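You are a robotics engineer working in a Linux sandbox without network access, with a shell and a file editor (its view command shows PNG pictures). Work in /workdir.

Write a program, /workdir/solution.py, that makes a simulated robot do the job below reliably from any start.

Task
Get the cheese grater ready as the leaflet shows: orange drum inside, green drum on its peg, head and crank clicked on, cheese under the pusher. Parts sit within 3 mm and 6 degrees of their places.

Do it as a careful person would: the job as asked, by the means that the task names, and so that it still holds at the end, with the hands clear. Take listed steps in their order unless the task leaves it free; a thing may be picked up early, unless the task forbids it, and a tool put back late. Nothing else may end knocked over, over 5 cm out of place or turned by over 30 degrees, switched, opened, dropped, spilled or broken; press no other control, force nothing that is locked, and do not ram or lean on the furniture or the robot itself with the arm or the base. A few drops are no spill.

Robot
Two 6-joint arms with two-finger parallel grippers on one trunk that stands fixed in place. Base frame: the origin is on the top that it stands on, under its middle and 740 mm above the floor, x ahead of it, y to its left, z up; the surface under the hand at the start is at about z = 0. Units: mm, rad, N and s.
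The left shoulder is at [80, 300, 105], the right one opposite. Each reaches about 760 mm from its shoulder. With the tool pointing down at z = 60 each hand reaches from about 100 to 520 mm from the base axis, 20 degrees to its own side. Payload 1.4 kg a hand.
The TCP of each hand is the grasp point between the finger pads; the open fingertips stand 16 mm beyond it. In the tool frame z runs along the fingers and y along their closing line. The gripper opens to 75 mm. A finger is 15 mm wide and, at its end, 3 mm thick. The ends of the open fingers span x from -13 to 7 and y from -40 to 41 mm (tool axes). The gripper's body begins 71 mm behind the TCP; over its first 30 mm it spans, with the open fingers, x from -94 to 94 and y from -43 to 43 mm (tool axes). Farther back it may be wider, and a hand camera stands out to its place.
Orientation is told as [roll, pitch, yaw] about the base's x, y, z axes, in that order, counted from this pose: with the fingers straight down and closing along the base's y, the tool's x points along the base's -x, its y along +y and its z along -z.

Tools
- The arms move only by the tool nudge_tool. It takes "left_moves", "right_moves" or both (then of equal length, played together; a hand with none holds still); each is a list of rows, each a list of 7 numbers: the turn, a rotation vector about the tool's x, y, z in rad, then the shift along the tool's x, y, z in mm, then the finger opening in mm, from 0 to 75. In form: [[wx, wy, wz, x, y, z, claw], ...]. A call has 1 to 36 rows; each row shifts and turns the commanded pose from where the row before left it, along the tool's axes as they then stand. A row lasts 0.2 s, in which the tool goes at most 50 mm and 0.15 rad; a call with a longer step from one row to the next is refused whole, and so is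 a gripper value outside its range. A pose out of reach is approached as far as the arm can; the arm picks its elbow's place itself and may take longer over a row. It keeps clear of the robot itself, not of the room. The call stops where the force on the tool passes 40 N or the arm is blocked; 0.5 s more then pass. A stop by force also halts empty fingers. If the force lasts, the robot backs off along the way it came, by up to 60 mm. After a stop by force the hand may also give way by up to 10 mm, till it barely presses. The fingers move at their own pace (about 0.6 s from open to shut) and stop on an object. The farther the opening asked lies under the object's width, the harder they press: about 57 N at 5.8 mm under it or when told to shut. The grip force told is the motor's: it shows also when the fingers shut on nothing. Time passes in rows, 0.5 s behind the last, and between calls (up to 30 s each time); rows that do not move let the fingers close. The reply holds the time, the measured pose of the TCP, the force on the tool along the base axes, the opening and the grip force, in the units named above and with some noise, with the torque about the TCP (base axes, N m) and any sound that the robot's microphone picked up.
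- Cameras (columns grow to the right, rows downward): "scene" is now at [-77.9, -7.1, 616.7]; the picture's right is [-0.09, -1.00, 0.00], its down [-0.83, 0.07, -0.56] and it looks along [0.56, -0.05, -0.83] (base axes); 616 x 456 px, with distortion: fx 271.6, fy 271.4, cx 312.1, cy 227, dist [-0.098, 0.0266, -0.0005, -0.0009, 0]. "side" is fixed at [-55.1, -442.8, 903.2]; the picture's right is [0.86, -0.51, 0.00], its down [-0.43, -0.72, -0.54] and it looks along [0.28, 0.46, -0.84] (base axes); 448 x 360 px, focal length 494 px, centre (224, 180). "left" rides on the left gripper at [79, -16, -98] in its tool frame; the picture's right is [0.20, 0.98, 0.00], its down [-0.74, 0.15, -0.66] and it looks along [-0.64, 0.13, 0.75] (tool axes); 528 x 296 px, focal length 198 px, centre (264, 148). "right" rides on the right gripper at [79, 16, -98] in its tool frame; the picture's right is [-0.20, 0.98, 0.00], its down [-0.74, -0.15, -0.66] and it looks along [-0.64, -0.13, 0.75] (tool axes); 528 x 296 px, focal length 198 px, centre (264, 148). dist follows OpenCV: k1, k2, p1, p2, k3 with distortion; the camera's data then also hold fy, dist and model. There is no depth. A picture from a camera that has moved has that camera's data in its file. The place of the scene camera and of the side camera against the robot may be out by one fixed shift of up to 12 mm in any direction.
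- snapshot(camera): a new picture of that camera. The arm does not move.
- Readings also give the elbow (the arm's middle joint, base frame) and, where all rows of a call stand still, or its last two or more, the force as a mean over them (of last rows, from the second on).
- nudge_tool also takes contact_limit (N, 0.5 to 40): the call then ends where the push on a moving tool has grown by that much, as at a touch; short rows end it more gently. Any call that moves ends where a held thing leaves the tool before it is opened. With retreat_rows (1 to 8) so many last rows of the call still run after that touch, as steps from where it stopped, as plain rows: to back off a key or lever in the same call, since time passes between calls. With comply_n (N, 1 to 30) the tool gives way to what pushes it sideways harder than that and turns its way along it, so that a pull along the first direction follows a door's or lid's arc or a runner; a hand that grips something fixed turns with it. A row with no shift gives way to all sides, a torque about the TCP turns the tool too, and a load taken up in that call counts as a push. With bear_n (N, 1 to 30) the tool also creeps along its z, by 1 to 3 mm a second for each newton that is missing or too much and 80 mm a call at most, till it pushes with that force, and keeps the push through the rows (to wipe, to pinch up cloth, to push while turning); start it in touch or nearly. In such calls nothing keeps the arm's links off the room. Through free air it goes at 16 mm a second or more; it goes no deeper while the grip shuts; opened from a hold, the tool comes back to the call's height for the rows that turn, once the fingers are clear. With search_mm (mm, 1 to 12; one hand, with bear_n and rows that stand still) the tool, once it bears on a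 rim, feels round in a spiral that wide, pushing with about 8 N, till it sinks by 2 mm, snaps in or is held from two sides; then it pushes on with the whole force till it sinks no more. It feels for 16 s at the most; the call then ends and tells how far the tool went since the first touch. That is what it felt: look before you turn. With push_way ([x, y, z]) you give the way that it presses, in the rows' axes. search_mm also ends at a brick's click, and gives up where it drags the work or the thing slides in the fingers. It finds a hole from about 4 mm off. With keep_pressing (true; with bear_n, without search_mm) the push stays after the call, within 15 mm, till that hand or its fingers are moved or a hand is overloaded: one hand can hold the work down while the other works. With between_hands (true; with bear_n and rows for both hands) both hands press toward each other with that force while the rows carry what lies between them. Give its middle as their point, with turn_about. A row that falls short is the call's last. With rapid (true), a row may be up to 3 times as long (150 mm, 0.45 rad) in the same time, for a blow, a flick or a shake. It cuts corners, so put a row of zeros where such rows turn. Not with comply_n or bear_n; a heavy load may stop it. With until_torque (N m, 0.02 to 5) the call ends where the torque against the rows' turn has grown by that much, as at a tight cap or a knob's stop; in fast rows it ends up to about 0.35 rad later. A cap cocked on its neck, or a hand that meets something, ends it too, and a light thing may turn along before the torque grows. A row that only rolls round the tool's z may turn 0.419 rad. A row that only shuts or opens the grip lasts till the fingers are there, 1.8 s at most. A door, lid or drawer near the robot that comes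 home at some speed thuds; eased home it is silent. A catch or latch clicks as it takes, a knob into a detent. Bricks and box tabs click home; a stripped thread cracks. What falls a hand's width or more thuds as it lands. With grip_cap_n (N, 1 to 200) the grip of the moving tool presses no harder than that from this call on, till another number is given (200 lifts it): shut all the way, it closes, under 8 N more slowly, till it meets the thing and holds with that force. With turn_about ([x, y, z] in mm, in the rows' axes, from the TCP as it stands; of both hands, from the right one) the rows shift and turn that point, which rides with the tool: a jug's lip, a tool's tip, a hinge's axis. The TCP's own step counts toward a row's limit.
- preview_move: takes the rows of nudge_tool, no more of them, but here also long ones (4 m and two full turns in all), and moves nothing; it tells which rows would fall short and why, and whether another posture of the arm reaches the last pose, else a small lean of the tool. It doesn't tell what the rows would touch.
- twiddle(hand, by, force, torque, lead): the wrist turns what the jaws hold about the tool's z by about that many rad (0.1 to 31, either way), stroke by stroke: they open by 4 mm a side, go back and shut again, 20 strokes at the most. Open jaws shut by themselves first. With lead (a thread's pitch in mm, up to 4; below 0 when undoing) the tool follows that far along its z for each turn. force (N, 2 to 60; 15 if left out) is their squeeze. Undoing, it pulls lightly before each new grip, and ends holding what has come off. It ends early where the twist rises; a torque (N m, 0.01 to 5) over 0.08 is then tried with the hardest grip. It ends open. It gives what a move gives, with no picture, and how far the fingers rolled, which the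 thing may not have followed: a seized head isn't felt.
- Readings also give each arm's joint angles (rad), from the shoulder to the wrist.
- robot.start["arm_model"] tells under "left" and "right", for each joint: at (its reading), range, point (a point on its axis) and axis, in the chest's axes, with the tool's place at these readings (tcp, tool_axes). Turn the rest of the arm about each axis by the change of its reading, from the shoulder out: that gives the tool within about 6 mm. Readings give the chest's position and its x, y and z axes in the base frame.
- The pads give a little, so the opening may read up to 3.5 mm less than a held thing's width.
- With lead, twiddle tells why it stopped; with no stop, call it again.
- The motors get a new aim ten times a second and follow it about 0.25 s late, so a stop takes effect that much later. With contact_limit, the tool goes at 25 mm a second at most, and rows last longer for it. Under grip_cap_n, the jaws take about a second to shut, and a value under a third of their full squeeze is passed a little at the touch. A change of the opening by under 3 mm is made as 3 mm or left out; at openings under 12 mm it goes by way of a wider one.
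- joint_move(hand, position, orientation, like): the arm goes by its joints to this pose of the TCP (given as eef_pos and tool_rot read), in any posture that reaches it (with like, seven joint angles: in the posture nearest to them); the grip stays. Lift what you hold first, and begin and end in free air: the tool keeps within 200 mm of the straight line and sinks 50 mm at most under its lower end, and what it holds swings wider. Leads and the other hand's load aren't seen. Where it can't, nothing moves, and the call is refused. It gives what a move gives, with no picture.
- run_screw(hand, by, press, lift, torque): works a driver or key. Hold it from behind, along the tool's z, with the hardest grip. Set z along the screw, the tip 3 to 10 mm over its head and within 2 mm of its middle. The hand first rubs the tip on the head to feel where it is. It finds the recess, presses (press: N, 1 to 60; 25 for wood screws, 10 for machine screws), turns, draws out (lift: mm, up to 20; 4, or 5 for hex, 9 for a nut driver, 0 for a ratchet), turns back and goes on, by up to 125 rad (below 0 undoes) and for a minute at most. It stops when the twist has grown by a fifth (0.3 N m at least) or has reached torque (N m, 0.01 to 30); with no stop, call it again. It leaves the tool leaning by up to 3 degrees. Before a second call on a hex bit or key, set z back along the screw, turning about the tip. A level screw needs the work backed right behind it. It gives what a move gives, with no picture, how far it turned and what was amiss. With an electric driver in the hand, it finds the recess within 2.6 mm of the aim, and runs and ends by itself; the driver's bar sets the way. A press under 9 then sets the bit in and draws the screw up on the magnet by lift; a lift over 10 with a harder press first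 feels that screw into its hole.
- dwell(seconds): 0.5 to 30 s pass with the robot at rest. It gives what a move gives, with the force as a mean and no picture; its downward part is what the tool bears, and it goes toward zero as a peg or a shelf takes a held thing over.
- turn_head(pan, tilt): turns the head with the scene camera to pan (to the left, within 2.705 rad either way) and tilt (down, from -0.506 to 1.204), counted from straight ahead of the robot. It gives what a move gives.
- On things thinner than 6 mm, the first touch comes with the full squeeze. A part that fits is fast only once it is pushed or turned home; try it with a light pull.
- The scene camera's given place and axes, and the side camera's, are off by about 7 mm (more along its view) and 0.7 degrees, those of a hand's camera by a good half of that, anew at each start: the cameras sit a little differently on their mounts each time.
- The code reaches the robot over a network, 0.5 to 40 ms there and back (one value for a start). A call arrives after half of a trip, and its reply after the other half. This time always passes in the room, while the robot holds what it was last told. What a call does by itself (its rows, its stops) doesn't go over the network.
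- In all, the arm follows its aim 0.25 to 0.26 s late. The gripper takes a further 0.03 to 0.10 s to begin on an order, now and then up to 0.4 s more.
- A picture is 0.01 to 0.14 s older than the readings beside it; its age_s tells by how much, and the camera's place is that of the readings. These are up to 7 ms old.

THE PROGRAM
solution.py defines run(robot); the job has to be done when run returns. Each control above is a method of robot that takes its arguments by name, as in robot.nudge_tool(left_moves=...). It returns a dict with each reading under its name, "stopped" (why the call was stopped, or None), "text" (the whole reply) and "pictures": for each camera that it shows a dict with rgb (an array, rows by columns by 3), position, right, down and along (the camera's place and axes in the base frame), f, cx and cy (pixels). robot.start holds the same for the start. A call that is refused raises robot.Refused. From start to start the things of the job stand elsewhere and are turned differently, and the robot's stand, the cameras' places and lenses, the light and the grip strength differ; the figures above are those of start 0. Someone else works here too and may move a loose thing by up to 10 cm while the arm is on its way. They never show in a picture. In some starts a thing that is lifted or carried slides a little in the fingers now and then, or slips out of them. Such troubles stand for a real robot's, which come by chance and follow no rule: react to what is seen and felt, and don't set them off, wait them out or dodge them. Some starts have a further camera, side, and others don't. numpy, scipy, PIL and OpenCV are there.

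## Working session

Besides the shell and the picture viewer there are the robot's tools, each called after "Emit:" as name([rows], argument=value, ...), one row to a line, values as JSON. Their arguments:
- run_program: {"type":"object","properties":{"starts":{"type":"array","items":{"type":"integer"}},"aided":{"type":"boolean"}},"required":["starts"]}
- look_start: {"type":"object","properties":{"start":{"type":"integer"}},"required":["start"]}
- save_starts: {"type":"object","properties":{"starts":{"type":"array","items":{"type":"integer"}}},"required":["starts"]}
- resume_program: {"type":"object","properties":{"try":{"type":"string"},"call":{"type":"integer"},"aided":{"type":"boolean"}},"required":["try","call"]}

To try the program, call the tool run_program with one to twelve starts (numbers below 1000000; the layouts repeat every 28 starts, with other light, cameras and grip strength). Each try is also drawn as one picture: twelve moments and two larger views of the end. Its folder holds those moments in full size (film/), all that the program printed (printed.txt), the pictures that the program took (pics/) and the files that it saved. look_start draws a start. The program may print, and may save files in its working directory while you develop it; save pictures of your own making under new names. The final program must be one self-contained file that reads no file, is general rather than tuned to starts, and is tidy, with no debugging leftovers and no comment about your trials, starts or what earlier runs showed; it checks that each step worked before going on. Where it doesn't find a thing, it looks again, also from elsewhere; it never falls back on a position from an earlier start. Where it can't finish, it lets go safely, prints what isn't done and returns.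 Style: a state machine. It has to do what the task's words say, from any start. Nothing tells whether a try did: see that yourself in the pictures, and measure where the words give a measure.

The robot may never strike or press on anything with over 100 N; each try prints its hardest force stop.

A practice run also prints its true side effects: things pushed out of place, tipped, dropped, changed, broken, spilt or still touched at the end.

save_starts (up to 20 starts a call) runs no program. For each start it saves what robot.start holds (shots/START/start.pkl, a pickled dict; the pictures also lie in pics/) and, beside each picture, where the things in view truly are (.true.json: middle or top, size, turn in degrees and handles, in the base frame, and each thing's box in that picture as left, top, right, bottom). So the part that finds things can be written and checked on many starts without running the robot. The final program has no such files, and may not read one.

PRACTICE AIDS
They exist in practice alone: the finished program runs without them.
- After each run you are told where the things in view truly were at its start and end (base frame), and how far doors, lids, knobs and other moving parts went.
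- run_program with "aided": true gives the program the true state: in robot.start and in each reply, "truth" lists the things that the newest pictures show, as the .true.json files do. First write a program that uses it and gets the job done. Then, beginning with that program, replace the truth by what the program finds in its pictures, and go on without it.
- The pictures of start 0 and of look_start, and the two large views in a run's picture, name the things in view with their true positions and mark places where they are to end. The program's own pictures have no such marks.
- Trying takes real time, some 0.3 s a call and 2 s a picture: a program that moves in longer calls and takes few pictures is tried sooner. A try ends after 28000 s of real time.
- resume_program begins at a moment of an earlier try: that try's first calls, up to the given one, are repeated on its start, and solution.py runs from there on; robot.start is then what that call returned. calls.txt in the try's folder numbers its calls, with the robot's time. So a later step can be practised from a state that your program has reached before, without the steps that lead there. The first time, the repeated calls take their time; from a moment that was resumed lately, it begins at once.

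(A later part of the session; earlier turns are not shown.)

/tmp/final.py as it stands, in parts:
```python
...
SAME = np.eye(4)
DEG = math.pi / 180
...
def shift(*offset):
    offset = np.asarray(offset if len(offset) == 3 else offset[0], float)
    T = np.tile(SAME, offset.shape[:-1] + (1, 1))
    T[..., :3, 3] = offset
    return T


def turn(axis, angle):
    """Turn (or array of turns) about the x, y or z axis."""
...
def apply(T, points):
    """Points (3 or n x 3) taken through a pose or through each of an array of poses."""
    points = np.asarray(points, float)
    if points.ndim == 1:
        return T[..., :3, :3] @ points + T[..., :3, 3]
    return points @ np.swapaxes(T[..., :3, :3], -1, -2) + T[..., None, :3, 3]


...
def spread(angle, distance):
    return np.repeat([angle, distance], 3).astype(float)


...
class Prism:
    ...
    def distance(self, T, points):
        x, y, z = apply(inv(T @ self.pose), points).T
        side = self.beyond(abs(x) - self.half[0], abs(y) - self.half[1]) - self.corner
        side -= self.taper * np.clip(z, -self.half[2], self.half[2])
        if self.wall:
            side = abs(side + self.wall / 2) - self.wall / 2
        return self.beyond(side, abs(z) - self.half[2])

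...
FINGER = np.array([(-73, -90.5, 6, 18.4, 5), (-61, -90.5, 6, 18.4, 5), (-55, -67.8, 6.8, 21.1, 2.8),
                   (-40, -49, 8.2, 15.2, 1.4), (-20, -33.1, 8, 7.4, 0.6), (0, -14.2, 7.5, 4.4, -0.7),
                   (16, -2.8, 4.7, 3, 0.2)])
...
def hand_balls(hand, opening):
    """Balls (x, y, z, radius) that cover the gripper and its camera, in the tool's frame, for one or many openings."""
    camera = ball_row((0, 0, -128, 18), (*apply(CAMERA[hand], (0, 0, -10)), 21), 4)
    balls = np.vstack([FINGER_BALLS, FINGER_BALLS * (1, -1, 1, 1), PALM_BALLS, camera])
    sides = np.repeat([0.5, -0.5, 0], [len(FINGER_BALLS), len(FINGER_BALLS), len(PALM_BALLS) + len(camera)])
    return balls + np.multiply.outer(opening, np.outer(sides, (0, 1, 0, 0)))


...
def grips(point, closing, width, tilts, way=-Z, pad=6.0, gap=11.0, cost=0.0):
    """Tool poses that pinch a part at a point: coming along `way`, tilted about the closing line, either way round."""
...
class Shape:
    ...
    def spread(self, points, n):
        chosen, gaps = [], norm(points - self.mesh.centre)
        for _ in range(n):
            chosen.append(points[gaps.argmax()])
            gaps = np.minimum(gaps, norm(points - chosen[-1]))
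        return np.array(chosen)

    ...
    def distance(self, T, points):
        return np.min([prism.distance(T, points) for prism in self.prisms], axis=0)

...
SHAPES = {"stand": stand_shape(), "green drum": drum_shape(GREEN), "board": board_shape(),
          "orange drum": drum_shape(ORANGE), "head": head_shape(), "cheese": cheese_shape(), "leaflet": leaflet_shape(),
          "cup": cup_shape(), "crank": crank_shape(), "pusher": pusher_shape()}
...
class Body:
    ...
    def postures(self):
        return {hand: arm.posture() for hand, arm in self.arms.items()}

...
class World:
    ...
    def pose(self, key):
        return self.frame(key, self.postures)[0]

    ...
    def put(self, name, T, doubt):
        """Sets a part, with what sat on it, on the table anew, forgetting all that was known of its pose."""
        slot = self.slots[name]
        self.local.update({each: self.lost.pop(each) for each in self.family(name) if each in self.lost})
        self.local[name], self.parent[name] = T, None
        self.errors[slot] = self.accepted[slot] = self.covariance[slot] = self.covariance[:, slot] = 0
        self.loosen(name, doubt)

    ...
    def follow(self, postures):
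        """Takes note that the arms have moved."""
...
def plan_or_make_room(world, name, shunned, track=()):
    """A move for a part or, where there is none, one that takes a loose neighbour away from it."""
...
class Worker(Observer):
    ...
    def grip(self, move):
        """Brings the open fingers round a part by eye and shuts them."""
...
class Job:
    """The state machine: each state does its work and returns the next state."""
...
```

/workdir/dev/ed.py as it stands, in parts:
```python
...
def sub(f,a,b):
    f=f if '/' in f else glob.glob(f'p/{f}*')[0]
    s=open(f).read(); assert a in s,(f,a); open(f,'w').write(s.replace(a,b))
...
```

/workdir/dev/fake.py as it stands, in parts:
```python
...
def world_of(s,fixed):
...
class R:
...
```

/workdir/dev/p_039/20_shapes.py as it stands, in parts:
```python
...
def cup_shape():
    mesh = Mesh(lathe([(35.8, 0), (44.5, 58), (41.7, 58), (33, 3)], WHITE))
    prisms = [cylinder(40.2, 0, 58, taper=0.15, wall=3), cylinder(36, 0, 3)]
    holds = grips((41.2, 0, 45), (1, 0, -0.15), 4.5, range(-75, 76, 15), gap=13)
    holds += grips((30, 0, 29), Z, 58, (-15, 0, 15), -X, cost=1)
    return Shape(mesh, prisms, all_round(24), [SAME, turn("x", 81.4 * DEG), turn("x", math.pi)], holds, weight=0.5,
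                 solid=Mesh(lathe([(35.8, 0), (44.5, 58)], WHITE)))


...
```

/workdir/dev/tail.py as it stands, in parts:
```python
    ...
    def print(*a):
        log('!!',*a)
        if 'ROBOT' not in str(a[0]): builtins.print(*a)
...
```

```bash
cd /workdir && sed -n 100,175p runs/041_start176/calls.txt | paste - - - | cut -c1-150; ls runs/041_start176/film; ls runs/041_start176/pics | grep png | sed -n 35,80p | paste - - - - - -; cat dev/fake.py dev/why.py; cat p/45_world.py
```

```text
100 214.1 s snapshot	101 215.2 s nudge_tool	102 215.2 s snapshot
103 216.6 s nudge_tool	104 218.7 s nudge_tool	105 218.7 s snapshot
106 223.3 s nudge_tool	107 224.2 s nudge_tool	108 225.1 s nudge_tool
109 226.4 s nudge_tool	110 227.8 s nudge_tool	111 229.7 s nudge_tool
112 233.1 s nudge_tool	113 239.7 s nudge_tool	114 239.7 s snapshot
115 246.1 s nudge_tool	116 246.1 s snapshot	117 253.3 s nudge_tool
118 253.3 s snapshot	119 257.2 s nudge_tool	120 257.3 s snapshot
121 259.6 s nudge_tool	122 259.6 s snapshot	123 263.3 s nudge_tool
124 263.3 s snapshot	125 269.5 s nudge_tool	126 269.5 s snapshot
127 273.1 s nudge_tool	128 273.1 s snapshot	129 279.4 s nudge_tool
130 279.4 s snapshot	131 282.6 s nudge_tool	132 282.6 s snapshot
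133 285.0 s nudge_tool	134 285.0 s snapshot	135 288.6 s nudge_tool
136 288.6 s snapshot	137 292.2 s nudge_tool	138 292.2 s snapshot
139 292.2 s snapshot	140 292.2 s snapshot	141 301.6 s nudge_tool
142 301.6 s snapshot	143 303.9 s nudge_tool	144 303.9 s snapshot
145 305.4 s nudge_tool	146 307.5 s nudge_tool	147 307.5 s snapshot
148 309.4 s nudge_tool	149 309.4 s snapshot	150 311.5 s nudge_tool
151 311.5 s snapshot	152 313.5 s nudge_tool	153 314.4 s nudge_tool
154 315.7 s nudge_tool	155 317.0 s nudge_tool	156 319.0 s nudge_tool
157 319.0 s snapshot	158 319.0 s snapshot	159 322.3 s nudge_tool
160 325.2 s nudge_tool	161 332.0 s nudge_tool	162 332.0 s snapshot
163 338.3 s nudge_tool	164 338.3 s snapshot	165 345.6 s nudge_tool
166 345.6 s snapshot	167 348.8 s nudge_tool	168 348.8 s snapshot
169 351.1 s nudge_tool	170 351.1 s snapshot	171 355.2 s nudge_tool
172 355.2 s snapshot	173 361.4 s nudge_tool	174 361.4 s snapshot
175 369.2 s nudge_tool		
00_0s.png
01_53s.png
02_114s.png
03_188s.png
04_292s.png
05_420s.png
06_607s.png
07_731s.png
08_844s.png
09_993s.png
10_1127s.png
11_1219s.png
092_right.png	094_right.png	098_right.png	100_right.png	104_right.png	106_right.png
113_left.png	114_right.png	116_right.png	119_right.png	121_right.png	123_right.png
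125_right.png	128_right.png	139_left.png	141_left.png	144_left.png	146_left.png
148_left.png	150_left.png	153_left.png	155_right.png	157_right.png	159_right.png
162_right.png	164_right.png	166_right.png	167_scene.png	168_side.png	170_right.png
172_right.png	175_right.png	178_right.png	180_right.png	186_left.png	187_right.png
192_left.png	194_left.png	196_left.png	198_left.png	201_left.png	203_left.png
205_left.png	207_right.png	210_right.png	212_right.png		
"""offline test of planning: perfect robot, no vision"""
import plib
from vlib import *
from multiprocessing import Pool
import io,contextlib,traceback
LY=pickle.load(open('/workdir/dev/lying.pkl','rb'))
def truth(s):
    tr={}
    for f in glob.glob(f'/workdir/shots/{s}/**/*.true.json',recursive=True):
        d=json.load(open(f)); d=d['things'] if isinstance(d,dict) else d
        for t in d:
            if t['name'] in TN: tr[TN[t['name']]]=t
    return tr
def world_of(s,fixed):
    tr=truth(s); w=World(fixed); rng=np.random.default_rng(s)
    for n,t in tr.items():
        T=tpose(n,t)
        if t['tilt']>45 and n!='cheese':
            sh=SHAPES[n]; k=1 if n!='head' else {8:2,19:1,26:1,20:3}[s]
            T=shift(*t['centre'][:2],0)@turn('z',t['yaw']*DEG if n!='orange drum' else rng.uniform(0,7))@sh.rests[k]
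        if (s,n) in LY:
            T=np.eye(4); T[:3,:3]=LY[s,n]; T=shift(*t['centre'][:2],0)@SHAPES[n].laid(T)
            if t['centre'][2]-apply(T,SHAPES[n].mesh.centre)[2]>6: T[2,3]+=12
        w.put(n,T,spread(0,0))
    if 'leaflet' not in tr: w.put('leaflet',shift(600,tr['board']['centre'][1],0)@turn('z',-90*DEG),spread(0,0))
    w.walls=np.array(tr['board']['centre'][:2])+[400,600.]
    for h in HANDS: w.errors[w.slots[h,'zero']]=rng.normal(size=6)*ARM_ERRORS['zero']
    w.accepted=w.errors.copy(); return w
class R:
    def __init__(s,k): s.start=pickle.load(open(f'/workdir/shots/{k}/start.pkl','rb'))
def one(s):
    N=[0,0]
    def send(self,rows,**o):
        self.heard=''; N[0]+=1; N[1]+=max(map(len,rows.values()))
        for h in rows:
            a=self.arms[h]; a.q=a.goal; a.width=a.claw or (j.brace if j.brace and j.brace.hand==h else j.move).grip.width
            if norm(a.force_now)>13.5: self.heard='snap'
    plib.MOST_TROUBLES=1; plib.MOST_MOVES=20
    Body.send=send; Observer.look=lambda *a:None; Body.pictures=lambda *a:[]
    def fe(fixed,p): w=world_of(s,fixed); w.follow(j.worker.postures()); return w
    plib.find_everything=fe
    out=io.StringIO(); t0=time.time(); j=Job(R(s)); tk=j.take
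    def take():
        m=j.move; print(f"{m.name[:3]}{'' if m.seated else '~'}{m.hand[0].upper()}{m.cost:.0f}",end=' '); return tk()
    j.take=take
    with contextlib.redirect_stdout(out):
        try: j.run()
        except Exception: print(traceback.format_exc()[-900:])
    pickle.dump({**vars(j.world),'postures':{h:tuple(p) for h,p in j.world.postures.items()}},open(f'/tmp/fw{s}.pkl','wb'))
    return f'{s} {time.time()-t0:.0f}s {N} '+out.getvalue()
if __name__=='__main__':
    for t in Pool(2).imap(one,[int(a) for a in sys.argv[1:]] or range(28)): print(t,end='',flush=True)
from top import *
def why(w,name,seated=False,n=8):
    sh=SHAPES[name]; T=place_of(w,name) if seated else w.pose(name); rows=[]
    for h in HANDS:
        sp=Space(w,h,PARKED*MIRROR[OTHER[h]]); c,_=grip_costs(sp,name,T[None],seated=seated)
        for k,g in enumerate(sh.grips):
            for tw in sh.twins:
                t=T@tw@g.pose
                if t[2,2]>.2: continue
                q=sp.joints(np.array([t,t@BACK,shift(0,0,LIFT)@t])); jr=joint_room(q)
                cl=sp.clearance(q,g.opening,('board',name))
                rows.append((min(jr.min()*100,cl.min()),h,k,t[:3,2],jr,cl,c[0,k]))
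    for r in sorted(rows,key=lambda r:-r[0])[:n]: print(*r[1:])
if __name__=='__main__': why(load(sys.argv[1]),sys.argv[2])
# ---------------------------------------------------------------- the estimate of where everything is

# What is unknown of each arm, six numbers apiece, with their spreads: the joints' zero points, their sag under torque,
# their play, what changes from posture to posture, and the poses of the arm's base and of its camera's mount.
ARM_ERRORS = {"zero": np.array([0.3, 0.3, 0.3, 2.6, 0.9, 2.4]) * DEG,
              "sag": np.array([0.02, 0.04, 0.04, 0.3, 0.3, 0.2]) * DEG,
              "play": np.full(6, 0.08 * DEG),
              "drift": np.array([0.08, 0.08, 0.08, 0.2, 0.2, 0.2]) * DEG,
              "base": np.array([0.25 * DEG, 0.3 * DEG, 0.1 * DEG, 10, 3.5, 2]),
              "mount": np.array([0.3 * DEG, 0.3 * DEG, 0.3 * DEG, 2.1, 2.1, 3.8])}
USUAL_ERRORS = {"sag": np.array([0, 0, 0, 0.2, 0.2, 0.2]) * DEG, "play": 0.13 * DEG,
                "base": (0, -0.85 * DEG, 0, 0, 0, 0)}
FIXED_CAMERA_ERRORS = np.array([0.6 * DEG, 0.6 * DEG, 0.6 * DEG, 7, 7, 9])
EDGE_BIAS, SIZE_BIAS = spread(0.25 * DEG, 0.15), 0.8
CREEP, PLAY, JOLT = spread(0.1 * DEG, 0.1), spread(1.5 * DEG, 1.2), spread(4 * DEG, 4)
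SLIP, SLIDE = np.array([0, 1.5 * DEG, 0, 1, 0, 1]), np.array([0.6 * DEG, 0.6 * DEG, 4 * DEG, 4, 4, 1.5])
SURE_FIT, GOOD_FIT, FAIR_FIT, POOR_FIT = 0.78, 0.68, 0.5, 0.38

Score = namedtuple("Score", "count share")
Thing = namedtuple("Thing", "mesh pose motion")
Match = namedtuple("Match", "weight pull count clear")


class World:
    """A Kalman filter over the errors of arms and cameras and over the parts' poses, fed with edges seen in pictures.

    A part's pose is kept against its parent: a hand, another part, or None for the table. A `motion` tells how a frame
    moves with each of the filter's numbers.
    """

    def __init__(self, fixed_cameras):
        spreads = {(hand, kind): value for hand in HANDS for kind, value in ARM_ERRORS.items()}
        spreads.update({camera: FIXED_CAMERA_ERRORS for camera in fixed_cameras})
        spreads.update({name: np.zeros(6) for name in SHAPES})
        self.slots = {key: slice(6 * k, 6 * k + 6) for k, key in enumerate(spreads)}
        self.covariance = np.diag(np.concatenate(list(spreads.values())) ** 2)
        self.errors = np.zeros(len(self.covariance))
        for hand in HANDS:
            for kind, value in USUAL_ERRORS.items():
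                self.errors[self.slots[hand, kind]] = value
        self.accepted = self.errors.copy()
        self.local, self.lost, self.parent, self.postures, self.walls = {}, {}, {}, {}, np.full(2, np.inf)

    def error(self, *key):
        return self.errors[self.slots[key if len(key) > 1 else key[0]]]

    def motion(self, rows):
        motion = np.zeros((len(self.errors), 6))
        for key, value in rows.items():
            motion[self.slots[key]] = value
        return motion

    def base(self, hand):
        """What takes an arm's nominal frames to the true ones."""
        return about(BASE[hand][:3, 3], from_step(self.error(hand, "base")))

    def joint_errors(self, hand, posture):
        """How far the joints stand from their readings, and the share of each kind of error in that."""
        shares = {"zero": np.ones(6), "drift": np.ones(6), "sag": posture.torque,
                  "play": np.clip(posture.torque / 0.1 - posture.way, -1, 1)}
        return sum(share * self.error(hand, kind) for kind, share in shares.items()), shares

    def frame(self, key, postures):
        """Pose and motion of a hand's tool or of a part."""
        if key is None:
            return SAME, self.motion({})
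        if key in HANDS:
            off, shares = self.joint_errors(key, postures[key])
            q = postures[key].q + off
            axes = joint_twists(key, q)
            rows = {(key, kind): share[:, None] * axes for kind, share in shares.items()}
            return self.base(key) @ forward(key, q), self.motion({(key, "base"): twists(BASE[key]), **rows})
        above, motion = self.frame(self.parent[key], postures)
        centre = SHAPES[key].mesh.centre
        T = above @ self.local[key] @ about(centre, from_step(self.error(key)))
        return T, motion + self.motion({key: twists(T @ shift(centre))})

    def pose(self, key):
        return self.frame(key, self.postures)[0]

    def carrier(self, name):
        """The hand that carries a part, if any."""
        return self.carrier(self.parent[name]) if name in self.local else name

    def camera(self, picture):
        if picture.camera in HANDS:
            tool, motion = self.frame(picture.camera, picture.postures)
            key, mount = (picture.camera, "mount"), tool @ CAMERA[picture.camera]
        else:
            key, mount, motion = picture.camera, picture.given, 0
        return mount @ from_step(self.error(key)), motion + self.motion({key: twists(mount)})

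    def family(self, name):
        """A part and all that sit on it."""
        return [name] + [each for child in self.parent if self.parent[child] == name for each in self.family(child)]

    def is_joined(self, name):
        """Whether a part sits on another or bears one."""
        return self.parent[name] in SHAPES or name in self.parent.values()

    def put(self, name, T, doubt):
        """Sets a part, with what sat on it, on the table anew, forgetting all that was known of its pose."""
        slot = self.slots[name]
        self.local.update({each: self.lost.pop(each) for each in self.family(name) if each in self.lost})
        self.local[name], self.parent[name] = T, None
        self.errors[slot] = self.accepted[slot] = self.covariance[slot] = self.covariance[:, slot] = 0
        self.loosen(name, doubt)

    def forget(self, name):
        """Takes a part and what sits on it out of the world, noting where it was."""
        if name in self.local:
            self.attach(name, None)
            self.lost.update({each: self.local.pop(each) for each in self.family(name)})

    def loosen(self, key, doubt, axes=None):
        """Adds doubt to six of the numbers. That of a part may be given along other axes than its own."""
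        ways = np.diag(doubt)
        if axes is not None:
            ways = ways @ twists(axes) @ inv(twists(self.pose(key) @ shift(SHAPES[key].mesh.centre)))
        self.covariance[self.slots[key], self.slots[key]] += ways.T @ ways

    def shake(self, name, doubt, slip):
        """Allows for a part having moved and, if it is held, having slid and swivelled between the fingers."""
        self.loosen(name, doubt)
        if self.parent[name] in HANDS:
            self.loosen(name, slip * SLIP, self.pose(self.parent[name]))

    def jolt(self, name):
        """Allows for a part having been knocked. One that lies on the table by itself then slides along it."""
        if self.carrier(name) or self.is_joined(name):
            self.shake(name, JOLT, 4)
        else:
            self.loosen(name, SLIDE, shift(apply(self.pose(name), SHAPES[name].mesh.centre)))
        if self.carrier(name):
            self.loosen((self.carrier(name), "drift"), 3 * ARM_ERRORS["drift"])

    def attach(self, name, parent):
        """Leaves a part where it is, but from now on it moves with another parent."""
        T, motion = self.frame(name, self.postures)
        above, carried = self.frame(parent, self.postures)
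        slot, change = self.slots[name], np.eye(len(self.errors))
        change[slot] = ((motion - carried) @ inv(motion[slot])).T
        self.local[name], self.parent[name] = inv(above) @ T, parent
        self.errors[slot] = self.accepted[slot] = 0
        self.covariance = change @ self.covariance @ change.T

    def guide(self, name):
        """Takes in that a part which has slid well into its seat is held in line by it, but for some play."""
        seat = SEATS[name]
        (T, motion), (host, carried) = self.frame(name, self.postures), self.frame(seat.host, self.postures)
        tip = SHAPES[name].twin_near(T, host @ seat.pose) @ shift(seat.tip)
        off, across = to_step(inv(host @ seat.pose @ shift(seat.tip)) @ tip), [0, 1, 3, 4]
        if seat.push and abs(off[5]) < seat.depth - 8 and norm(off[:2]) < 0.25 and norm(off[3:5]) < 12:
            slopes = ((motion - carried) @ inv(twists(tip)))[:, across]
            gain = self.covariance @ slopes @ inv(slopes.T @ self.covariance @ slopes + np.diag(PLAY[across] ** 2))
            self.accepted = self.errors - gain @ off[across]
            self.errors, self.covariance = self.accepted.copy(), self.covariance - gain @ slopes.T @ self.covariance

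    def follow(self, postures):
        """Takes note that the arms have moved."""
        for hand, old in self.postures.items():
            slot, kept = self.slots[hand, "drift"], math.exp(-norm(postures[hand].q - old.q) / 0.4)
            self.errors[slot] = self.accepted[slot] = self.errors[slot] * kept
            self.covariance[slot] *= kept
            self.covariance[:, slot] *= kept
            self.loosen((hand, "drift"), ARM_ERRORS["drift"] * math.sqrt(1 - kept ** 2))
            self.loosen((hand, "drift"), ARM_ERRORS["sag"] * (postures[hand].torque - old.torque) * kept)
        self.postures = postures

    def mark_robot(self, picture):
        """Has a picture note where the robot blocks its view, unless that is still up to date."""
        to_camera, balls, radii = inv(self.camera(picture)[0]), [], []
        if norm(to_step(to_camera @ picture.marked_from) / spread(0.005, 2)) < 1:
            return
        picture.marked_from = inv(to_camera)
        for hand, posture in picture.postures.items():
            in_tool = PALM_BALLS[:0] if hand == picture.camera else hand_balls(hand, posture.width)
            centres, sizes = robot_balls(hand, posture.q + self.joint_errors(hand, posture)[0], in_tool)
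            balls.append(apply(to_camera @ self.base(hand), centres))
            radii.append(sizes)
        tool = self.frame(picture.camera if picture.camera in HANDS else None, picture.postures)[0]
        picture.mark_robot(np.vstack([*balls, apply(to_camera, TRUNK_BALLS[:, :3])]),
                           np.concatenate([*radii, TRUNK_BALLS[:, 3]]), to_camera @ tool)

    def things(self, picture):
        things = {name: Thing(SHAPES[name].mesh, *self.frame(name, picture.postures)) for name in self.local}
        things.update({hand: Thing(gripper_mesh(picture.postures[hand].width), *self.frame(hand, picture.postures))
                       for hand in HANDS})
        return things

    def visible_edges(self, picture, names):
        """For each named thing in view, the edge samples that nothing hides."""
        self.mark_robot(picture)
        camera, things, found = self.camera(picture)[0], self.things(picture), {}
        for name in names:
            mesh, T = things[name].mesh, inv(camera) @ things[name].pose
            if apply(T, mesh.centre)[2] < -mesh.radius:
                continue
            points, ways, faces, outline = mesh.edge_samples(inv(T)[:3, 3], (3 if mesh.radius < 200 else 6) / picture.f)
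            seen = apply(T, points)
            keep = picture.shows(picture.pixels(seen), seen[:, 2] - (25 if name in HANDS else 0))
            if name in HANDS:
                keep &= outline & (points[:, 2] > -50)
            for other in things.values():
                if keep.any():
                    back = inv(other.pose) @ camera
                    keep[keep] = ~other.mesh.hides(back[:3, 3], apply(back, seen[keep]))
            if keep.sum() >= 8:
                found[name] = points[keep], ways[keep], mesh.colours[faces[keep]], outline[keep]
        return found

    def match(self, picture, camera, name, edges, narrowing):
        """Looks for a thing's edges near where they should be: what that says of the filter's numbers."""
        points, ways, colours, outline = edges
        pose, motion = self.frame(name, picture.postures)
        middle = points.mean(0)
        motion = (motion - camera[1]) @ inv(twists(pose @ shift(middle)))
        T = inv(camera[0]) @ pose
        seen = apply(T, points)
        pixels, depth = picture.pixels(seen), np.maximum(seen[:, 2:], 10)
        normals = unit(picture.pixels(apply(T, points + 0.1 * ways)) - pixels)[:, ::-1] * (-1, 1)
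        slopes = np.c_[normals, -(normals * seen[:, :2] / depth).sum(1)] * picture.f / depth @ T[:3, :3]
        slopes = np.c_[cross(points - middle, slopes), slopes]
        unsure = math.sqrt((slopes @ (motion.T @ self.covariance @ motion) * slopes).sum(1).mean() + 0.1)
        reach = max(3, round(min(3 * unsure, 30) * narrowing))
        offsets, clear = picture.find_edges(pixels, normals, colours, outline, reach)
        if name not in HANDS:
            clear *= picture.shows(pixels + normals * offsets[:, None], depth[:, 0])
        scale = reach / 4
        weights = clear / (scale ** 2 + offsets ** 2) / 4
        weight = slopes.T @ (slopes * weights[:, None])
        ranging = np.r_[0, 0, 0, seen.mean(0) @ T[:3, :3]] * SIZE_BIAS / norm(pixels.std(0))
        bias = np.diag(EDGE_BIAS * max(1, depth.mean() / 130)) ** 2 + np.outer(ranging, ranging)
        trust = motion @ inv(np.eye(6) + weight @ bias)
        return Match(trust @ weight @ motion.T, trust @ (slopes.T @ (weights * offsets)), len(points),
                     (np.minimum(2 * clear, 1) * (abs(offsets) < 1.3)).sum())

    def fit(self, pictures, names, rounds=7, first=1.0):
        """Moves the estimate till the named things' edges lie on those in the pictures.

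        Returns the weight of that evidence, and for each thing its count of edge samples and the share that was found.
        """
        for k in range(rounds):
            if k % 3 == 0:
                views = [self.visible_edges(picture, names) for picture in pictures]
            weight, pull, tally = np.zeros_like(self.covariance), 0, {name: np.zeros(2) for name in names}
            for picture, view in zip(pictures, views):
                camera = self.camera(picture)
                for name, edges in view.items():
                    match = self.match(picture, camera, name, edges, first * (0.1 / first) ** (k / (rounds - 2)))
                    weight, pull = weight + match.weight, pull + match.pull
                    tally[name] += match.count, match.clear
            pull = pull + weight @ (self.errors - self.accepted)
            step = self.covariance @ np.linalg.solve(np.eye(len(pull)) + weight @ self.covariance, pull)
            self.errors = self.accepted + step
        return weight, {name: Score(count, clear / (count + 5)) for name, (count, clear) in tally.items()}

    def accept(self, weight):
        """Keeps the last fit."""
        covariance = self.covariance @ inv(np.eye(len(weight)) + weight @ self.covariance)
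        self.covariance, self.accepted = (covariance + covariance.T) / 2, self.errors.copy()

    def reject(self):
        self.errors = self.accepted.copy()

    def update(self, pictures, watched):
        """Takes in new pictures, allowing for a jolt to the watched parts and to those that they sit on.

        Returns each thing's count and share of edges.
        """
        names = [*HANDS, *(name for name in self.local if name != "leaflet")]
        watched = [name for name in self.local if set(self.family(name)) & set(watched)]
        for name in self.local.keys() - SCENERY:
            self.shake(name, CREEP, 0.3)
        trial = deepcopy(self)
        for name in watched:
            trial.jolt(name)
        for name in filter(self.local.__contains__, SEATS):
            if SEATS[name].host in self.local:
                self.guide(name)
                trial.guide(name)
        scores = self.fit(pictures, names)[1]
        for name, score in trial.fit(pictures, names, 9)[1].items() if watched else ():
            gain = (score.share - scores[name].share) * math.sqrt(score.count + 1)
            if name in watched and gain > (1.6 if self.is_joined(name) else 0.8):
                self.jolt(name)
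                self.errors[self.slots[name]], scores[name] = trial.error(name), score
        self.accept(self.fit(pictures, [name for name in names if scores[name].share > POOR_FIT], 4, first=0.2)[0])
        return scores
```

```bash
cd /workdir && cmp solution.py dev/final_039.py && diff -r p dev/p_039 && echo unchanged; cat dev/ed.py dev/plib.py; grep -n "SHAPES\[\"cup\"\]\|cup" p/*.py | cut -c1-160
```

```text
unchanged
import glob,os
os.chdir('/workdir')
def sub(f,a,b):
    f=f if '/' in f else glob.glob(f'p/{f}*')[0]
    s=open(f).read(); assert a in s,(f,a); open(f,'w').write(s.replace(a,b))
def between(f,a,b,new):
    f=f if '/' in f else glob.glob(f'p/{f}*')[0]
    s=open(f).read(); i=s.index(a); j=s.index(b,i+1) if b else len(s); open(f,'w').write(s[:i]+new+s[j:])
import pickle,glob,sys,time,json,os
for _f in sorted(glob.glob('/workdir/p/[0-8]*.py')): exec(compile(open(_f).read(),_f,'exec'))
from mont import mont,lab
np.set_printoptions(precision=2,suppress=True,linewidth=170)
p/20_shapes.py:259:    """A plate on a pad, with the head's post, the spare drum's peg and the cup's ring. It is carried by the post."""
p/20_shapes.py:314:def cup_shape():
p/20_shapes.py:370:          "cup": cup_shape(), "crank": crank_shape(), "pusher": pusher_shape()}
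p/20_shapes.py:379:SEATS = {"cup": Seat("stand", RING @ shift(0, 0, 18), Z, (0, 0, 0), 8, 25, 0, 3.5, 3, 1.5),
```

```bash
cd /workdir && cat p/50_finding.py
```

```text
# ---------------------------------------------------------------- finding things

CELL, CELLS, FIRST_CELL = 6.0, (28, 226, 136), np.array([-30.0, -620, 0])
Trial = namedtuple("Trial", "share pose")


def colour_volume(world, pictures, colour):
    """For each cell over the table (by z, y, x), the share of the pictures that show that colour there."""
    total = np.zeros((*CELLS, 2), np.float32)
    for picture in pictures:
        world.mark_robot(picture)
        camera = world.camera(picture)[0]
        to_camera, alike = inv(camera), picture.colour_map(colour)
        covered, explained = np.zeros((2, *alike.shape), np.uint8)
        for name in set(world.local) - {"board"}:
            mesh, T = SHAPES[name].mesh, to_camera @ world.frame(name, picture.postures)[0]
            picture.paint(covered, mesh, T, 1)
            picture.paint(explained, mesh, T, 1, likeness(HUES[mesh.colours, :2], HUES[colour]) > 0.25)
        pixels = np.dstack([*np.indices(alike.shape)[::-1], np.ones(alike.shape)])
        rays = pixels @ (camera[:3, :3] @ inv(picture.lens)).T
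        ground = camera[:2, 3] + rays[..., :2] * camera[2, 3] / np.maximum(-rays[..., 2:], 0.01)
        free = (rays[..., 2] < -0.2) & (ground < world.walls).all(-1) & (picture.robot_depth > 5e3)
        counts = np.where(covered, np.maximum(alike, 0), 1) * (free & (cv2.dilate(explained, np.ones((5, 5))) == 0))
        layers = np.dstack([alike * counts, counts])
        for k in range(CELLS[0]):
            plane = picture.lens @ (to_camera @ shift(FIRST_CELL + k * CELL * Z))[:3, [0, 1, 3]] * (CELL, CELL, 1)
            total[k] += cv2.warpPerspective(layers, plane, CELLS[:0:-1], flags=cv2.INTER_LINEAR | cv2.WARP_INVERSE_MAP)
    return total[..., 0] / (total[..., 1] + 1)


def find_walls(world, pictures):
    """The table's wood ends at the walls ahead and to the left."""
    wood = colour_volume(world, pictures, WOOD)[0]
    ends = [np.flatnonzero(ndimage.minimum_filter1d(np.percentile(wood, 80, axis), 5) > 0.4)[-1] + 2 for axis in (0, 1)]
    world.walls = FIRST_CELL[:2] + CELL * np.array(ends)


def template(mesh, rest):
    """Points on a resting part that should show its colours and points beside it that should not, with weights."""
    points, faces = mesh.surface_samples(4000)
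    points, normals, colours = apply(rest, points), mesh.normals[faces] @ rest[:3, :3].T, mesh.colours[faces]
    outward = np.maximum((normals * (points - apply(rest, mesh.centre))).sum(1), 0)
    on = np.where(normals[:, 2] > 0.5, 4, normals[:, 2] > -0.5) * (colours != GREY)
    beside = (abs(normals[:, 2]) < 0.5) * outward * (colours != GREY)
    on, beside = pick_evenly(on, 90), pick_evenly(beside, 60)
    rarity = np.bincount(colours[on])[colours[on]] ** -0.5
    return (np.vstack([points[on] - 2 * normals[on], points[beside] + 12 * normals[beside]]),
            colours[np.r_[on, beside]], np.r_[rarity / rarity.sum(), np.full(60, -0.7 / 60)])


def distinct(shape, poses, distance, angle):
    kept = []
    for T in poses:
        if all(np.any(np.array(shape.mismatch(T, other)) > (distance, angle)) for other in kept):
            kept.append(T)
            yield T


def likely_poses(world, pictures, name, rests):
    """Poses of a part that rests in one of some ways, those that go best with the colours in the pictures first."""
    shape, found = SHAPES[name], []
    pad = int(shape.mesh.radius / CELL) + 4
    volumes = {colour: np.pad(colour_volume(world, pictures, colour), ((0, 0), (pad, pad), (pad, pad)))
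               for colour in set(shape.mesh.colours) - {GREY}}
    floor = FIRST_CELL + CELL * grid([0], *map(range, CELLS[1:]))[:, ::-1]
    under = {each: np.zeros(CELLS[1:], np.float32) for each in SCENERY}
    for each in under.keys() & world.local.keys() if name not in SCENERY else ():
        under[each].flat = SHAPES[each].distance(world.pose(each), floor) < (-10 if each == "board" else 0)
    for rest in rests:
        points, colours, weights = template(shape.solid, rest)
        for turned in distinct(shape, all_round(24 * math.ceil(shape.mesh.radius / 100)) @ rest, 5, 0.01):
            for height in (0,) if name in SCENERY else (0, BOARD_TOP, BOARD_TOP + PLATE_TOP):
                T = shift(0, 0, height) @ turned
                cells = (apply(T @ inv(rest), points) / CELL).round().astype(int) + (pad, pad, 0)
                score = -under["leaflet"] - under["board"] * (height == 0)
                for (i, j, k), colour, weight in zip(cells, colours, weights):
                    if 0 <= k < CELLS[0]:
                        cv2.scaleAdd(volumes[colour][k, j:j + CELLS[1], i:i + CELLS[2]], weight, score, score)
                for _ in range(2):
                    _, best, _, place = cv2.minMaxLoc(score)
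                    found.append((best, shift(FIRST_CELL + CELL * np.r_[place, 0]) @ T))
                    cv2.circle(score, place, 10, -1, -1)
    return distinct(shape, [T for _, T in sorted(found, key=lambda item: -item[0])], 25, 0.5)


def first_doubt(name):
    return np.array([0, 0, 0.025, 5, 5, 0]) if name in SCENERY else spread(0.1, 6)


def try_poses(world, pictures, name, guesses):
    """Fits a thing at each guess till one is sure; returns the share of its edges found at the best, and that pose."""
    trials = [Trial(-1, SAME)]
    for T in guesses:
        world.put(name, T, first_doubt(name))
        counts, shares = np.transpose(list(world.fit(pictures, world.family(name), 9)[1].values()))
        trials.append(Trial(shares @ counts / (counts.sum() + 10), world.pose(name)))
        world.reject()
        if trials[-1].share > SURE_FIT:
            break
    return max(trials, key=attrgetter("share"))


def search(world, pictures, name, rests):
    """Searches the pictures for a missing thing and sets it where it fits best, if it fits fairly anywhere."""
    shape, likely, trials = SHAPES[name], likely_poses(world, pictures, name, rests), []
    slides = shift(np.outer(range(-126, 127, 18) if name in SCENERY else (), X))
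    variants = np.vstack([about(shape.mesh.centre, all_round(4)), slides])
    guesses = [world.lost[name]] if name in world.lost else []
    if name in SEATS and SEATS[name].host in world.local:
        guesses.append(place_of(world, name))
    for lot in (guesses, []):
        lot += islice(likely, 4 + 2 * len(rests))
        trials.append(try_poses(world, pictures, name, lot))
        if trials[-1].share < SURE_FIT:
            trials.append(try_poses(world, pictures, name, distinct(shape, trials[-1].pose @ variants, 5, 0.1)))
        best = max(trials, key=attrgetter("share"))
        if best.share > FAIR_FIT + 0.1:
            break
    world.put(name, best.pose, first_doubt(name))
    if best.share < FAIR_FIT:
        world.forget(name)
    return name in world.local


def locate(world, pictures, name):
    """Whether a missing thing is found, resting on a flat or else, if it is a loose part, leaning on something."""
    return (search(world, pictures, name, SHAPES[name].rests)
            or name in SEATS and search(world, pictures, name, SHAPES[name].leans))


def other_poses(world, name):
    """Where else a part may be: slid and swivelled between the fingers, stuck where it was to slide home, or turned."""
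    parent, T = world.parent[name], world.pose(name)
    if parent in HANDS:
        tool = world.pose(parent)
        down = tool[:3, 1] * tool[2, 1] - Z
        return [shift(down * drop) @ tool @ turn("y", angle) @ inv(tool) @ T
                for angle, drop in grid(np.linspace(-1.2, 1.2, 9), range(0, 41, 10)) if abs(angle) * drop < 13]
    if parent and SEATS[name].short:
        return [shift(way_out(name, place_of(world, name)) * out) @ T for out in np.arange(8, SEATS[name].depth, 8)]
    return [T @ turned for turned in LOOKALIKES.get(name, ())]


def reconsider(world, pictures, name, lost):
    """Moves a part to the best of its likely poses if it has been lost or if that fits the pictures clearly better."""
    parent, guesses = world.parent[name], other_poses(world, name)
    if not guesses:
        return
    share, T = try_poses(deepcopy(world), pictures, name, [world.pose(name)])
    needed = FAIR_FIT if lost else max(share + 0.12, GOOD_FIT)
    if share < GOOD_FIT:
        share, T = try_poses(deepcopy(world), pictures, name, [T, *guesses])
    if share > needed:
        world.put(name, T, first_doubt(name))
        world.attach(name, parent)


def find_everything(fixed_cameras, pictures):
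    """First sight of the table. With each thing that is found, the errors of arms and cameras are worked out afresh,
    so what is missed early gets a second turn."""
    world = World(fixed_cameras)
    world.follow(pictures[-1].postures)
    for hand in HANDS:
        world.accept(world.fit([picture for picture in pictures if picture.camera == hand][:3], [hand])[0])
    sketch = deepcopy(world)
    for name in (name for name in 2 * list(SHAPES) if name not in world.local):
        if name == "leaflet":
            find_walls(sketch, pictures)
            world.walls = sketch.walls
        if locate(sketch, pictures, name):
            world.put(name, sketch.pose(name), 2 * first_doubt(name))
            early = len(world.local) < 4
            weight = world.fit(pictures, list(world.local), 12 if early else 3, first=1 if early else 0.1)[0]
            sketch = deepcopy(world)
            sketch.accept(weight)
    return sketch
```

```bash
cd /workdir/dev && python3 - <<'E'
from ed import *
sub('20','''    holds += grips((30, 0, 29), Z, 58, (-15, 0, 15), -X, cost=1)
''','''    holds += grips((30, 0, 29), Z, 58, (-15, 0, 15), -X, cost=1)
    holds += grips((18, 0, 8), Y, 69, (-30, -15, 0, 15, 30), Z - X, pad=14, cost=4)
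''')
E
cat > cupt.py <<'E'
from fake import *
sh=SHAPES['cup']
for g in sh.grips:
    if g.width>60:
        b=hand_balls('left',75); 
        zs=np.linspace(-20,16,73); P=np.array([(x,0,z) for z in zs for x in np.linspace(np.interp(z,FINGER[:,0],FINGER[:,1]),np.interp(z,FINGER[:,0],FINGER[:,2]),40)])
        Q=apply(g.pose,P); ok=(Q[:,2]>0)&(Q[:,2]<58); w=2*np.sqrt(np.maximum((35.8+.15*Q[ok,2])**2-Q[ok,0]**2,0)); k=w.argmax()
        print(g.pose[:3,2],g.pose[:3,0],'gap',(sh.distance(SAME,apply(g.pose,b[:,:3]))-b[:,3]).min().round(1),'width',w.max().round(1),'at',Q[ok][k])
j=Job(R(8)); w=world_of(8,j.worker.fixed_cameras); w.follow(j.worker.postures())
P=lambda n,c,y: shift(c)@turn('z',y*DEG)@shift(-SHAPES[n].mesh.centre)
w.put('stand',P('stand',(280,-24,66),-102),spread(0,0)); w.put('pusher',P('pusher',(427,267,32),0),spread(0,0))
w.put('cup',shift(457,-441,0)@sh.rests[2],spread(0,0))
for k in range(6):
    t=time.time(); m=plan_or_make_room(w,'cup',j.shunned); print(m.name,m.hand,m.grip.width,m.cost,(m.source@m.grip.pose)[:3,2],(m.target@m.grip.pose)[:3,2],m.target[:3,3],m.target[:3,2],m.seated,time.time()-t)
    w.put(m.name,m.target,spread(0,0))
    if m.seated: break
E
OMP_NUM_THREADS=1 python3 cupt.py
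```

```text
[-0.97  0.    0.26] [0.26 0.   0.97] gap 4.4 width 67.1 at [17.28  0.   13.06]
[-0.87  0.    0.5 ] [0.5  0.   0.87] gap 4.3 width 67.3 at [14.87  0.    6.58]
[-0.71  0.    0.71] [0.71 0.   0.71] gap 4.0 width 67.8 at [14.61  0.    7.43]
[-0.5   0.    0.87] [0.87 0.   0.5 ] gap 3.8 width 68.1 at [14.58  0.    8.33]
[-0.26  0.    0.97] [-0.97  0.   -0.26] gap 3.3 width 69.6 at [12.94  0.    8.72]
[-0.5   0.    0.87] [-0.87  0.   -0.5 ] gap 3.6 width 69.1 at [12.93  0.    7.38]
[-0.71  0.    0.71] [-0.71  0.   -0.71] gap 3.9 width 68.5 at [13.26  0.    6.09]
[-0.87  0.    0.5 ] [-0.5   0.   -0.87] gap 4.2 width 67.6 at [13.92  0.    4.93]
[-0.97  0.    0.26] [-0.26  0.   -0.97] gap 4.4 width 67.0 at [16.79  0.   11.22]
cup right 69 29.968913559688165 [ 0.5   0.5  -0.71] [-0.09  0.86 -0.5 ] [379.34 110.17  47.4 ] [-0.49  0.86  0.15] False 6.94201922416687
cup left 4.5 17.570484279623265 [ 0.47 -0.83 -0.29] [ 0.13 -0.07 -0.99] [255.42  30.6   30.  ] [0. 0. 1.] True 5.955639362335205
```

```bash
cd /workdir && sed -i 's/grips((18, 0, 8), Y, 69,/grips((18, 0, 8), Y, 68,/' p/20_shapes.py && bash dev/build.sh
```

```text
2444 solution.py
```

Emit:
resume_program(try="041_start176", call=140, aided=true)

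```text
start 176: the program ran to its end; ended at 1426 s after 494 calls; force stops 0; side effects: none; picture: runs/042_start176/film.png
truly, at the start (base frame, mm): grater stand middle [223.0, -158.0, 66.0], turned 91.0 degrees; catch cup middle [353.0, 28.0, 41.0], turned -92.0 degrees; coarse drum middle [270.0, 176.0, 73.0], turned 160.0 degrees; fine drum middle [334.0, -338.0, 73.0], turned -102.0 degrees; cheddar cube middle [289.0, -538.0, 25.0], turned -140.0 degrees; food pusher middle [244.0, 67.0, 44.0], turned -79.0 degrees; grater head middle [537.0, 148.0, 43.0], turned 116.0 degrees; grater crank middle [228.0, -343.0, 35.0], turned -65.0 degrees; short beech board middle [277.0, -159.0, 6.0], turned -92.0 degrees; cheese grater leaflet middle [547.0, -178.0, 133.0], turned -91.0 degrees
truly, at the end (base frame, mm): grater stand middle [280.0, -24.0, 66.0], turned -102.0 degrees; catch cup middle [464.0, -110.0, 29.0], turned -19.0 degrees; coarse drum middle [270.0, 176.0, 73.0], turned 160.0 degrees; fine drum middle [334.0, -338.0, 73.0], turned -102.0 degrees; cheddar cube middle [289.0, -538.0, 25.0], turned -140.0 degrees; food pusher middle [427.0, 267.0, 32.0], turned 0.0 degrees; grater head middle [538.0, 153.0, 43.0], turned -165.0 degrees; grater crank middle [228.0, -343.0, 35.0], turned -65.0 degrees; short beech board middle [276.0, -159.0, 6.0], turned -92.0 degrees
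set_aside: stopped in row 15 (right hand): the held thing left the tool; the commanded pose is now the measured one
take: the fingers missed the cup
take: the fingers missed the cup
take: the fingers missed the cup
take: the fingers missed the cup
take: the fingers missed the cup
take: the fingers missed the cup
take: the fingers missed the cup
take: the fingers missed the cup
take: the fingers missed the cup
take: the fingers missed the cup
Not done: cup, green drum, head, orange drum, crank, cheese, pusher
calls 491 clock 1426 cpu 172
```

Emit:
run_program(starts=[166,194], aided=true)

```text
start 166: the program ran to its end; ended at 1246 s after 709 calls; force stops 0; side effects: none; picture: runs/043_start166/film.png
truly, at the start (base frame, mm): grater stand middle [283.0, -119.0, 66.0], turned -8.0 degrees; catch cup middle [404.0, 67.0, 41.0], turned -92.0 degrees; coarse drum middle [206.0, 212.0, 73.0], turned 86.0 degrees; fine drum middle [366.0, -280.0, 73.0], turned -8.0 degrees; cheddar cube middle [250.0, -417.0, 30.0], turned 134.0 degrees; food pusher middle [535.0, 232.0, 21.0], turned -56.0 degrees; grater head middle [352.0, 384.0, 43.0], turned 37.0 degrees; grater crank middle [198.0, -256.0, 35.0], turned -173.0 degrees; short beech board middle [326.0, -120.0, 6.0], turned -92.0 degrees; cheese grater leaflet middle [615.0, -120.0, 133.0], turned -91.0 degrees
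truly, at the end (base frame, mm): grater stand middle [319.0, 8.0, 66.0], turned -103.0 degrees; catch cup middle [296.0, 62.0, 59.0], turned -122.0 degrees; coarse drum middle [277.0, -18.0, 155.0], turned 166.0 degrees; fine drum middle [362.0, -38.0, 91.0], turned 37.0 degrees; cheddar cube middle [276.0, -23.0, 200.0], turned -14.0 degrees; food pusher middle [275.0, -24.0, 250.0], turned -104.0 degrees; grater head middle [278.0, -16.0, 168.0], turned -104.0 degrees; grater crank middle [261.0, -85.0, 124.0], turned 6.0 degrees; short beech board middle [326.0, -120.0, 6.0], turned -92.0 degrees
take: the fingers missed the head
take: the fingers missed the head
take: the fingers missed the head
take: stopped in row 7 (left hand): the held thing left the tool; the commanded pose is now the measured one
The grater is ready.
calls 710 clock 1246 cpu 154

start 194: the program ran to its end; ended at 1292 s after 735 calls; force stops 0; side effects: none; picture: runs/043_start194/film.png
truly, at the start (base frame, mm): grater stand middle [283.0, -119.0, 66.0], turned -8.0 degrees; catch cup middle [404.0, 67.0, 41.0], turned -92.0 degrees; coarse drum middle [206.0, 212.0, 73.0], turned 86.0 degrees; fine drum middle [366.0, -281.0, 73.0], turned -9.0 degrees; cheddar cube middle [250.0, -417.0, 30.0], turned 134.0 degrees; food pusher middle [535.0, 232.0, 21.0], turned -56.0 degrees; grater head middle [352.0, 384.0, 43.0], turned 37.0 degrees; grater crank middle [198.0, -256.0, 35.0], turned -173.0 degrees; short beech board middle [326.0, -120.0, 6.0], turned -92.0 degrees; cheese grater leaflet middle [615.0, -120.0, 133.0], turned -91.0 degrees; long beech board middle [305.0, -125.0, -154.0], turned -90.0 degrees
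truly, at the end (base frame, mm): grater stand middle [322.0, 8.0, 66.0], turned -104.0 degrees; catch cup middle [300.0, 63.0, 59.0], turned -94.0 degrees; coarse drum middle [280.0, -18.0, 155.0], turned -14.0 degrees; fine drum middle [366.0, -39.0, 91.0], turned 36.0 degrees; cheddar cube middle [279.0, -22.0, 200.0], turned -14.0 degrees; food pusher middle [280.0, -24.0, 250.0], turned -105.0 degrees; grater head middle [280.0, -16.0, 168.0], turned -105.0 degrees; grater crank middle [263.0, -84.0, 124.0], turned -11.0 degrees; short beech board middle [326.0, -119.0, 6.0], turned -92.0 degrees
take: the cup is not where it was
take: the fingers missed the head
take: the fingers missed the head
take: the fingers missed the head
take: the fingers missed the head
The grater is ready.
calls 736 clock 1292 cpu 149
```

```bash
cd /workdir; grep -v found runs/042_start176/trace.txt | grep -E "^[A-Z!]|cup|claw" | cut -c1-190 | head -90
```

```text
SURVEY [0] t=0 cpu=0
CHOOSE [30] t=357 cpu=24
TAKE [30] t=357 cpu=32 cup right seated=False cost 29.9 w68 at(27.9 0.0 -1.9) z(0.5 0.5 -0.7)->(-0.1 0.9 -0.5) (459.7 -439.2 56.6)->(379.3 110.2 47.4)
  [32] cup 0.94/120 err(2.0 1.8 -1.1) dyaw 0.0 tilt 179.3/180
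  [34] cup 0.89/146 err(1.9 1.9 -1.1) dyaw 0.0 tilt 179.1/180
  [35] claw right 0 -> 66.2 force 51.6
  [37] cup 0.93/135 err(1.3 1.9 -1.7) dyaw 0.0 tilt 178.7/180
SET_ASIDE [37] t=401 cpu=33
!!   [39] ROBOT stopped in row 15 (right hand): the held thing left the tool; the commanded pose is now the measured one ['heard: thud', 'heard: thud']
!! set_aside: stopped in row 15 (right hand): the held thing left the tool; the commanded pose is now the measured one
RECOVER [39] t=415 cpu=35
  [42] claw right 72 -> 72.0 force 0.0
  [43] claw right 75 -> 74.9 force 0.0
SURVEY [44] t=422 cpu=35
  [73] cup 0.14/535 err(112.9 18.0 305.2) dyaw 0.0 tilt 53.9/180
CHOOSE [73] t=491 cpu=42
TAKE [73] t=491 cpu=49 cup right seated=False cost 28.8 w68 at(30.1 0.0 1.0) z(0.6 0.6 -0.5)->(0.7 -0.1 -0.7) (409.9 -88.6 69.9)->(145.2 -584.3 35.4)
  [75] cup 0.91/98 err(0.0 2.2 0.0) dyaw 0.0 tilt 179.8/180
  [77] cup 0.81/96 err(-0.0 2.2 0.1) dyaw 0.0 tilt 179.8/180
  [79] cup 0.82/96 err(0.0 2.1 0.1) dyaw 0.0 tilt 179.8/180
  [81] cup 0.78/94 err(0.0 2.0 0.0) dyaw 0.0 tilt 179.8/180
  [83] claw right 0 -> 0.0 force 28.4
!! take: the fingers missed the cup
RECOVER [83] t=512 cpu=50
  [86] claw right 72 -> 72.0 force 0.0
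  [87] claw right 75 -> 74.9 force 0.1
SURVEY [88] t=518 cpu=50
  [119] cup 0.23/566 err(-14.2 -18.1 0.1) dyaw 0.0 tilt 179.8/162
CHOOSE [119] t=590 cpu=57
TAKE [119] t=590 cpu=63 cup left seated=False cost 31.1 w68 at(30.1 0.0 1.0) z(0.4 -0.7 -0.6)->(0.5 0.4 -0.8) (432.1 -68.7 68.6)->(350.7 110.2 47.4)
  [121] cup 0.71/116 err(-0.7 2.6 0.1) dyaw 0.0 tilt 162.2/162
  [123] cup 0.77/122 err(-0.7 2.6 0.1) dyaw 0.0 tilt 162.3/162
  [124] claw left 0 -> 0.0 force 39.9
!! take: the fingers missed the cup
RECOVER [124] t=609 cpu=64
  [127] claw left 72 -> 72.4 force 0.1
  [128] claw left 75 -> 72.4 force 0.1
SURVEY [129] t=616 cpu=64
  [160] cup 0.13/563 err(-6.8 32.4 2.2) dyaw 0.0 tilt 162.3/165
CHOOSE [160] t=688 cpu=71
TAKE [160] t=688 cpu=78 cup left seated=False cost 31.5 w68 at(27.9 0.0 -1.9) z(0.5 0.1 -0.9)->(-0.0 -0.8 -0.6) (436.1 -99.3 67.2)->(365.0 163.7 47.4)
  [162] cup 0.78/126 err(-1.4 2.0 0.1) dyaw 0.0 tilt 165.2/165
  [164] cup 0.86/146 err(-1.3 2.1 -0.7) dyaw 0.0 tilt 164.6/165
  [166] cup 0.90/153 err(-1.4 2.0 -1.0) dyaw 0.0 tilt 164.6/165
  [168] cup 0.91/152 err(-1.3 2.0 -1.1) dyaw 0.0 tilt 164.6/165
  [170] claw left 0 -> 0.0 force 40.2
!! take: the fingers missed the cup
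RECOVER [170] t=712 cpu=79
  [173] claw left 72 -> 72.4 force 0.1
  [174] claw left 75 -> 74.9 force 0.1
SURVEY [175] t=719 cpu=79
  [206] cup 0.93/412 err(-2.3 2.0 0.1) dyaw 0.0 tilt 169.0/170
CHOOSE [206] t=792 cpu=84
TAKE [206] t=792 cpu=90 cup left seated=False cost 34.2 w68 at(30.1 0.0 1.0) z(0.7 0.1 -0.7)->(0.5 0.4 -0.8) (453.3 -98.1 64.6)->(350.7 110.2 47.4)
  [208] cup 0.71/107 err(-2.2 2.0 0.1) dyaw 0.0 tilt 169.1/170
  [210] cup 0.74/120 err(-2.1 2.0 0.2) dyaw 0.0 tilt 169.1/170
  [212] cup 0.85/123 err(-0.9 2.0 0.8) dyaw 0.0 tilt 169.2/170
  [214] cup 0.78/125 err(-1.0 2.1 0.7) dyaw 0.0 tilt 169.4/170
  [215] claw left 0 -> 0.0 force 40.3
!! take: the fingers missed the cup
RECOVER [215] t=813 cpu=91
  [218] claw left 72 -> 72.0 force 0.0
  [219] claw left 75 -> 74.9 force 0.0
SURVEY [220] t=820 cpu=91
  [251] cup 0.93/379 err(-1.5 2.1 0.8) dyaw 0.0 tilt 170.5/171
CHOOSE [251] t=893 cpu=97
TAKE [251] t=893 cpu=103 cup right seated=False cost 35.8 w68 at(30.1 0.0 1.0) z(0.8 0.1 -0.6)->(-0.1 0.6 -0.8) (460.2 -107.1 64.4)->(379.3 110.2 47.4)
  [253] cup 0.86/95 err(-1.5 1.9 0.8) dyaw 0.0 tilt 170.9/171
  [255] cup 0.82/105 err(-0.8 1.0 0.8) dyaw 0.0 tilt 170.9/171
  [257] cup 0.87/111 err(-0.7 0.9 0.7) dyaw 0.0 tilt 170.9/171
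  [259] cup 0.85/112 err(-0.6 0.9 0.7) dyaw 0.0 tilt 170.9/171
  [260] claw right 0 -> 0.0 force 40.2
!! take: the fingers missed the cup
RECOVER [260] t=911 cpu=104
  [263] claw right 72 -> 72.0 force 0.3
  [264] claw right 75 -> 74.9 force 0.2
SURVEY [265] t=918 cpu=104
  [296] cup 0.25/355 err(-8.7 -33.1 6.7) dyaw 0.0 tilt 170.9/180
CHOOSE [296] t=988 cpu=110
TAKE [296] t=988 cpu=118 cup right seated=False cost 42.0 w68 at(27.9 0.0 -1.9) z(0.7 -0.1 -0.7)->(0.8 -0.2 -0.6) (463.6 -72.6 57.9)->(141.3 -570.0 35.4)
  [298] cup 0.79/60 err(-1.6 2.3 0.2) dyaw 0.0 tilt 179.3/180
  [300] cup 0.78/60 err(-1.6 2.3 0.3) dyaw 0.0 tilt 179.3/180
  [302] cup 0.69/73 err(-1.6 2.3 0.5) dyaw 0.0 tilt 179.2/180
  [303] claw right 0 -> 0.0 force 40.4
!! take: the fingers missed the cup
RECOVER [303] t=1010 cpu=118
  [306] claw right 72 -> 72.0 force 0.1
  [307] claw right 75 -> 74.9 force 0.0
SURVEY [308] t=1017 cpu=118
  [339] cup 0.93/312 err(-1.7 1.4 0.5) dyaw 0.0 tilt 179.3/180
```

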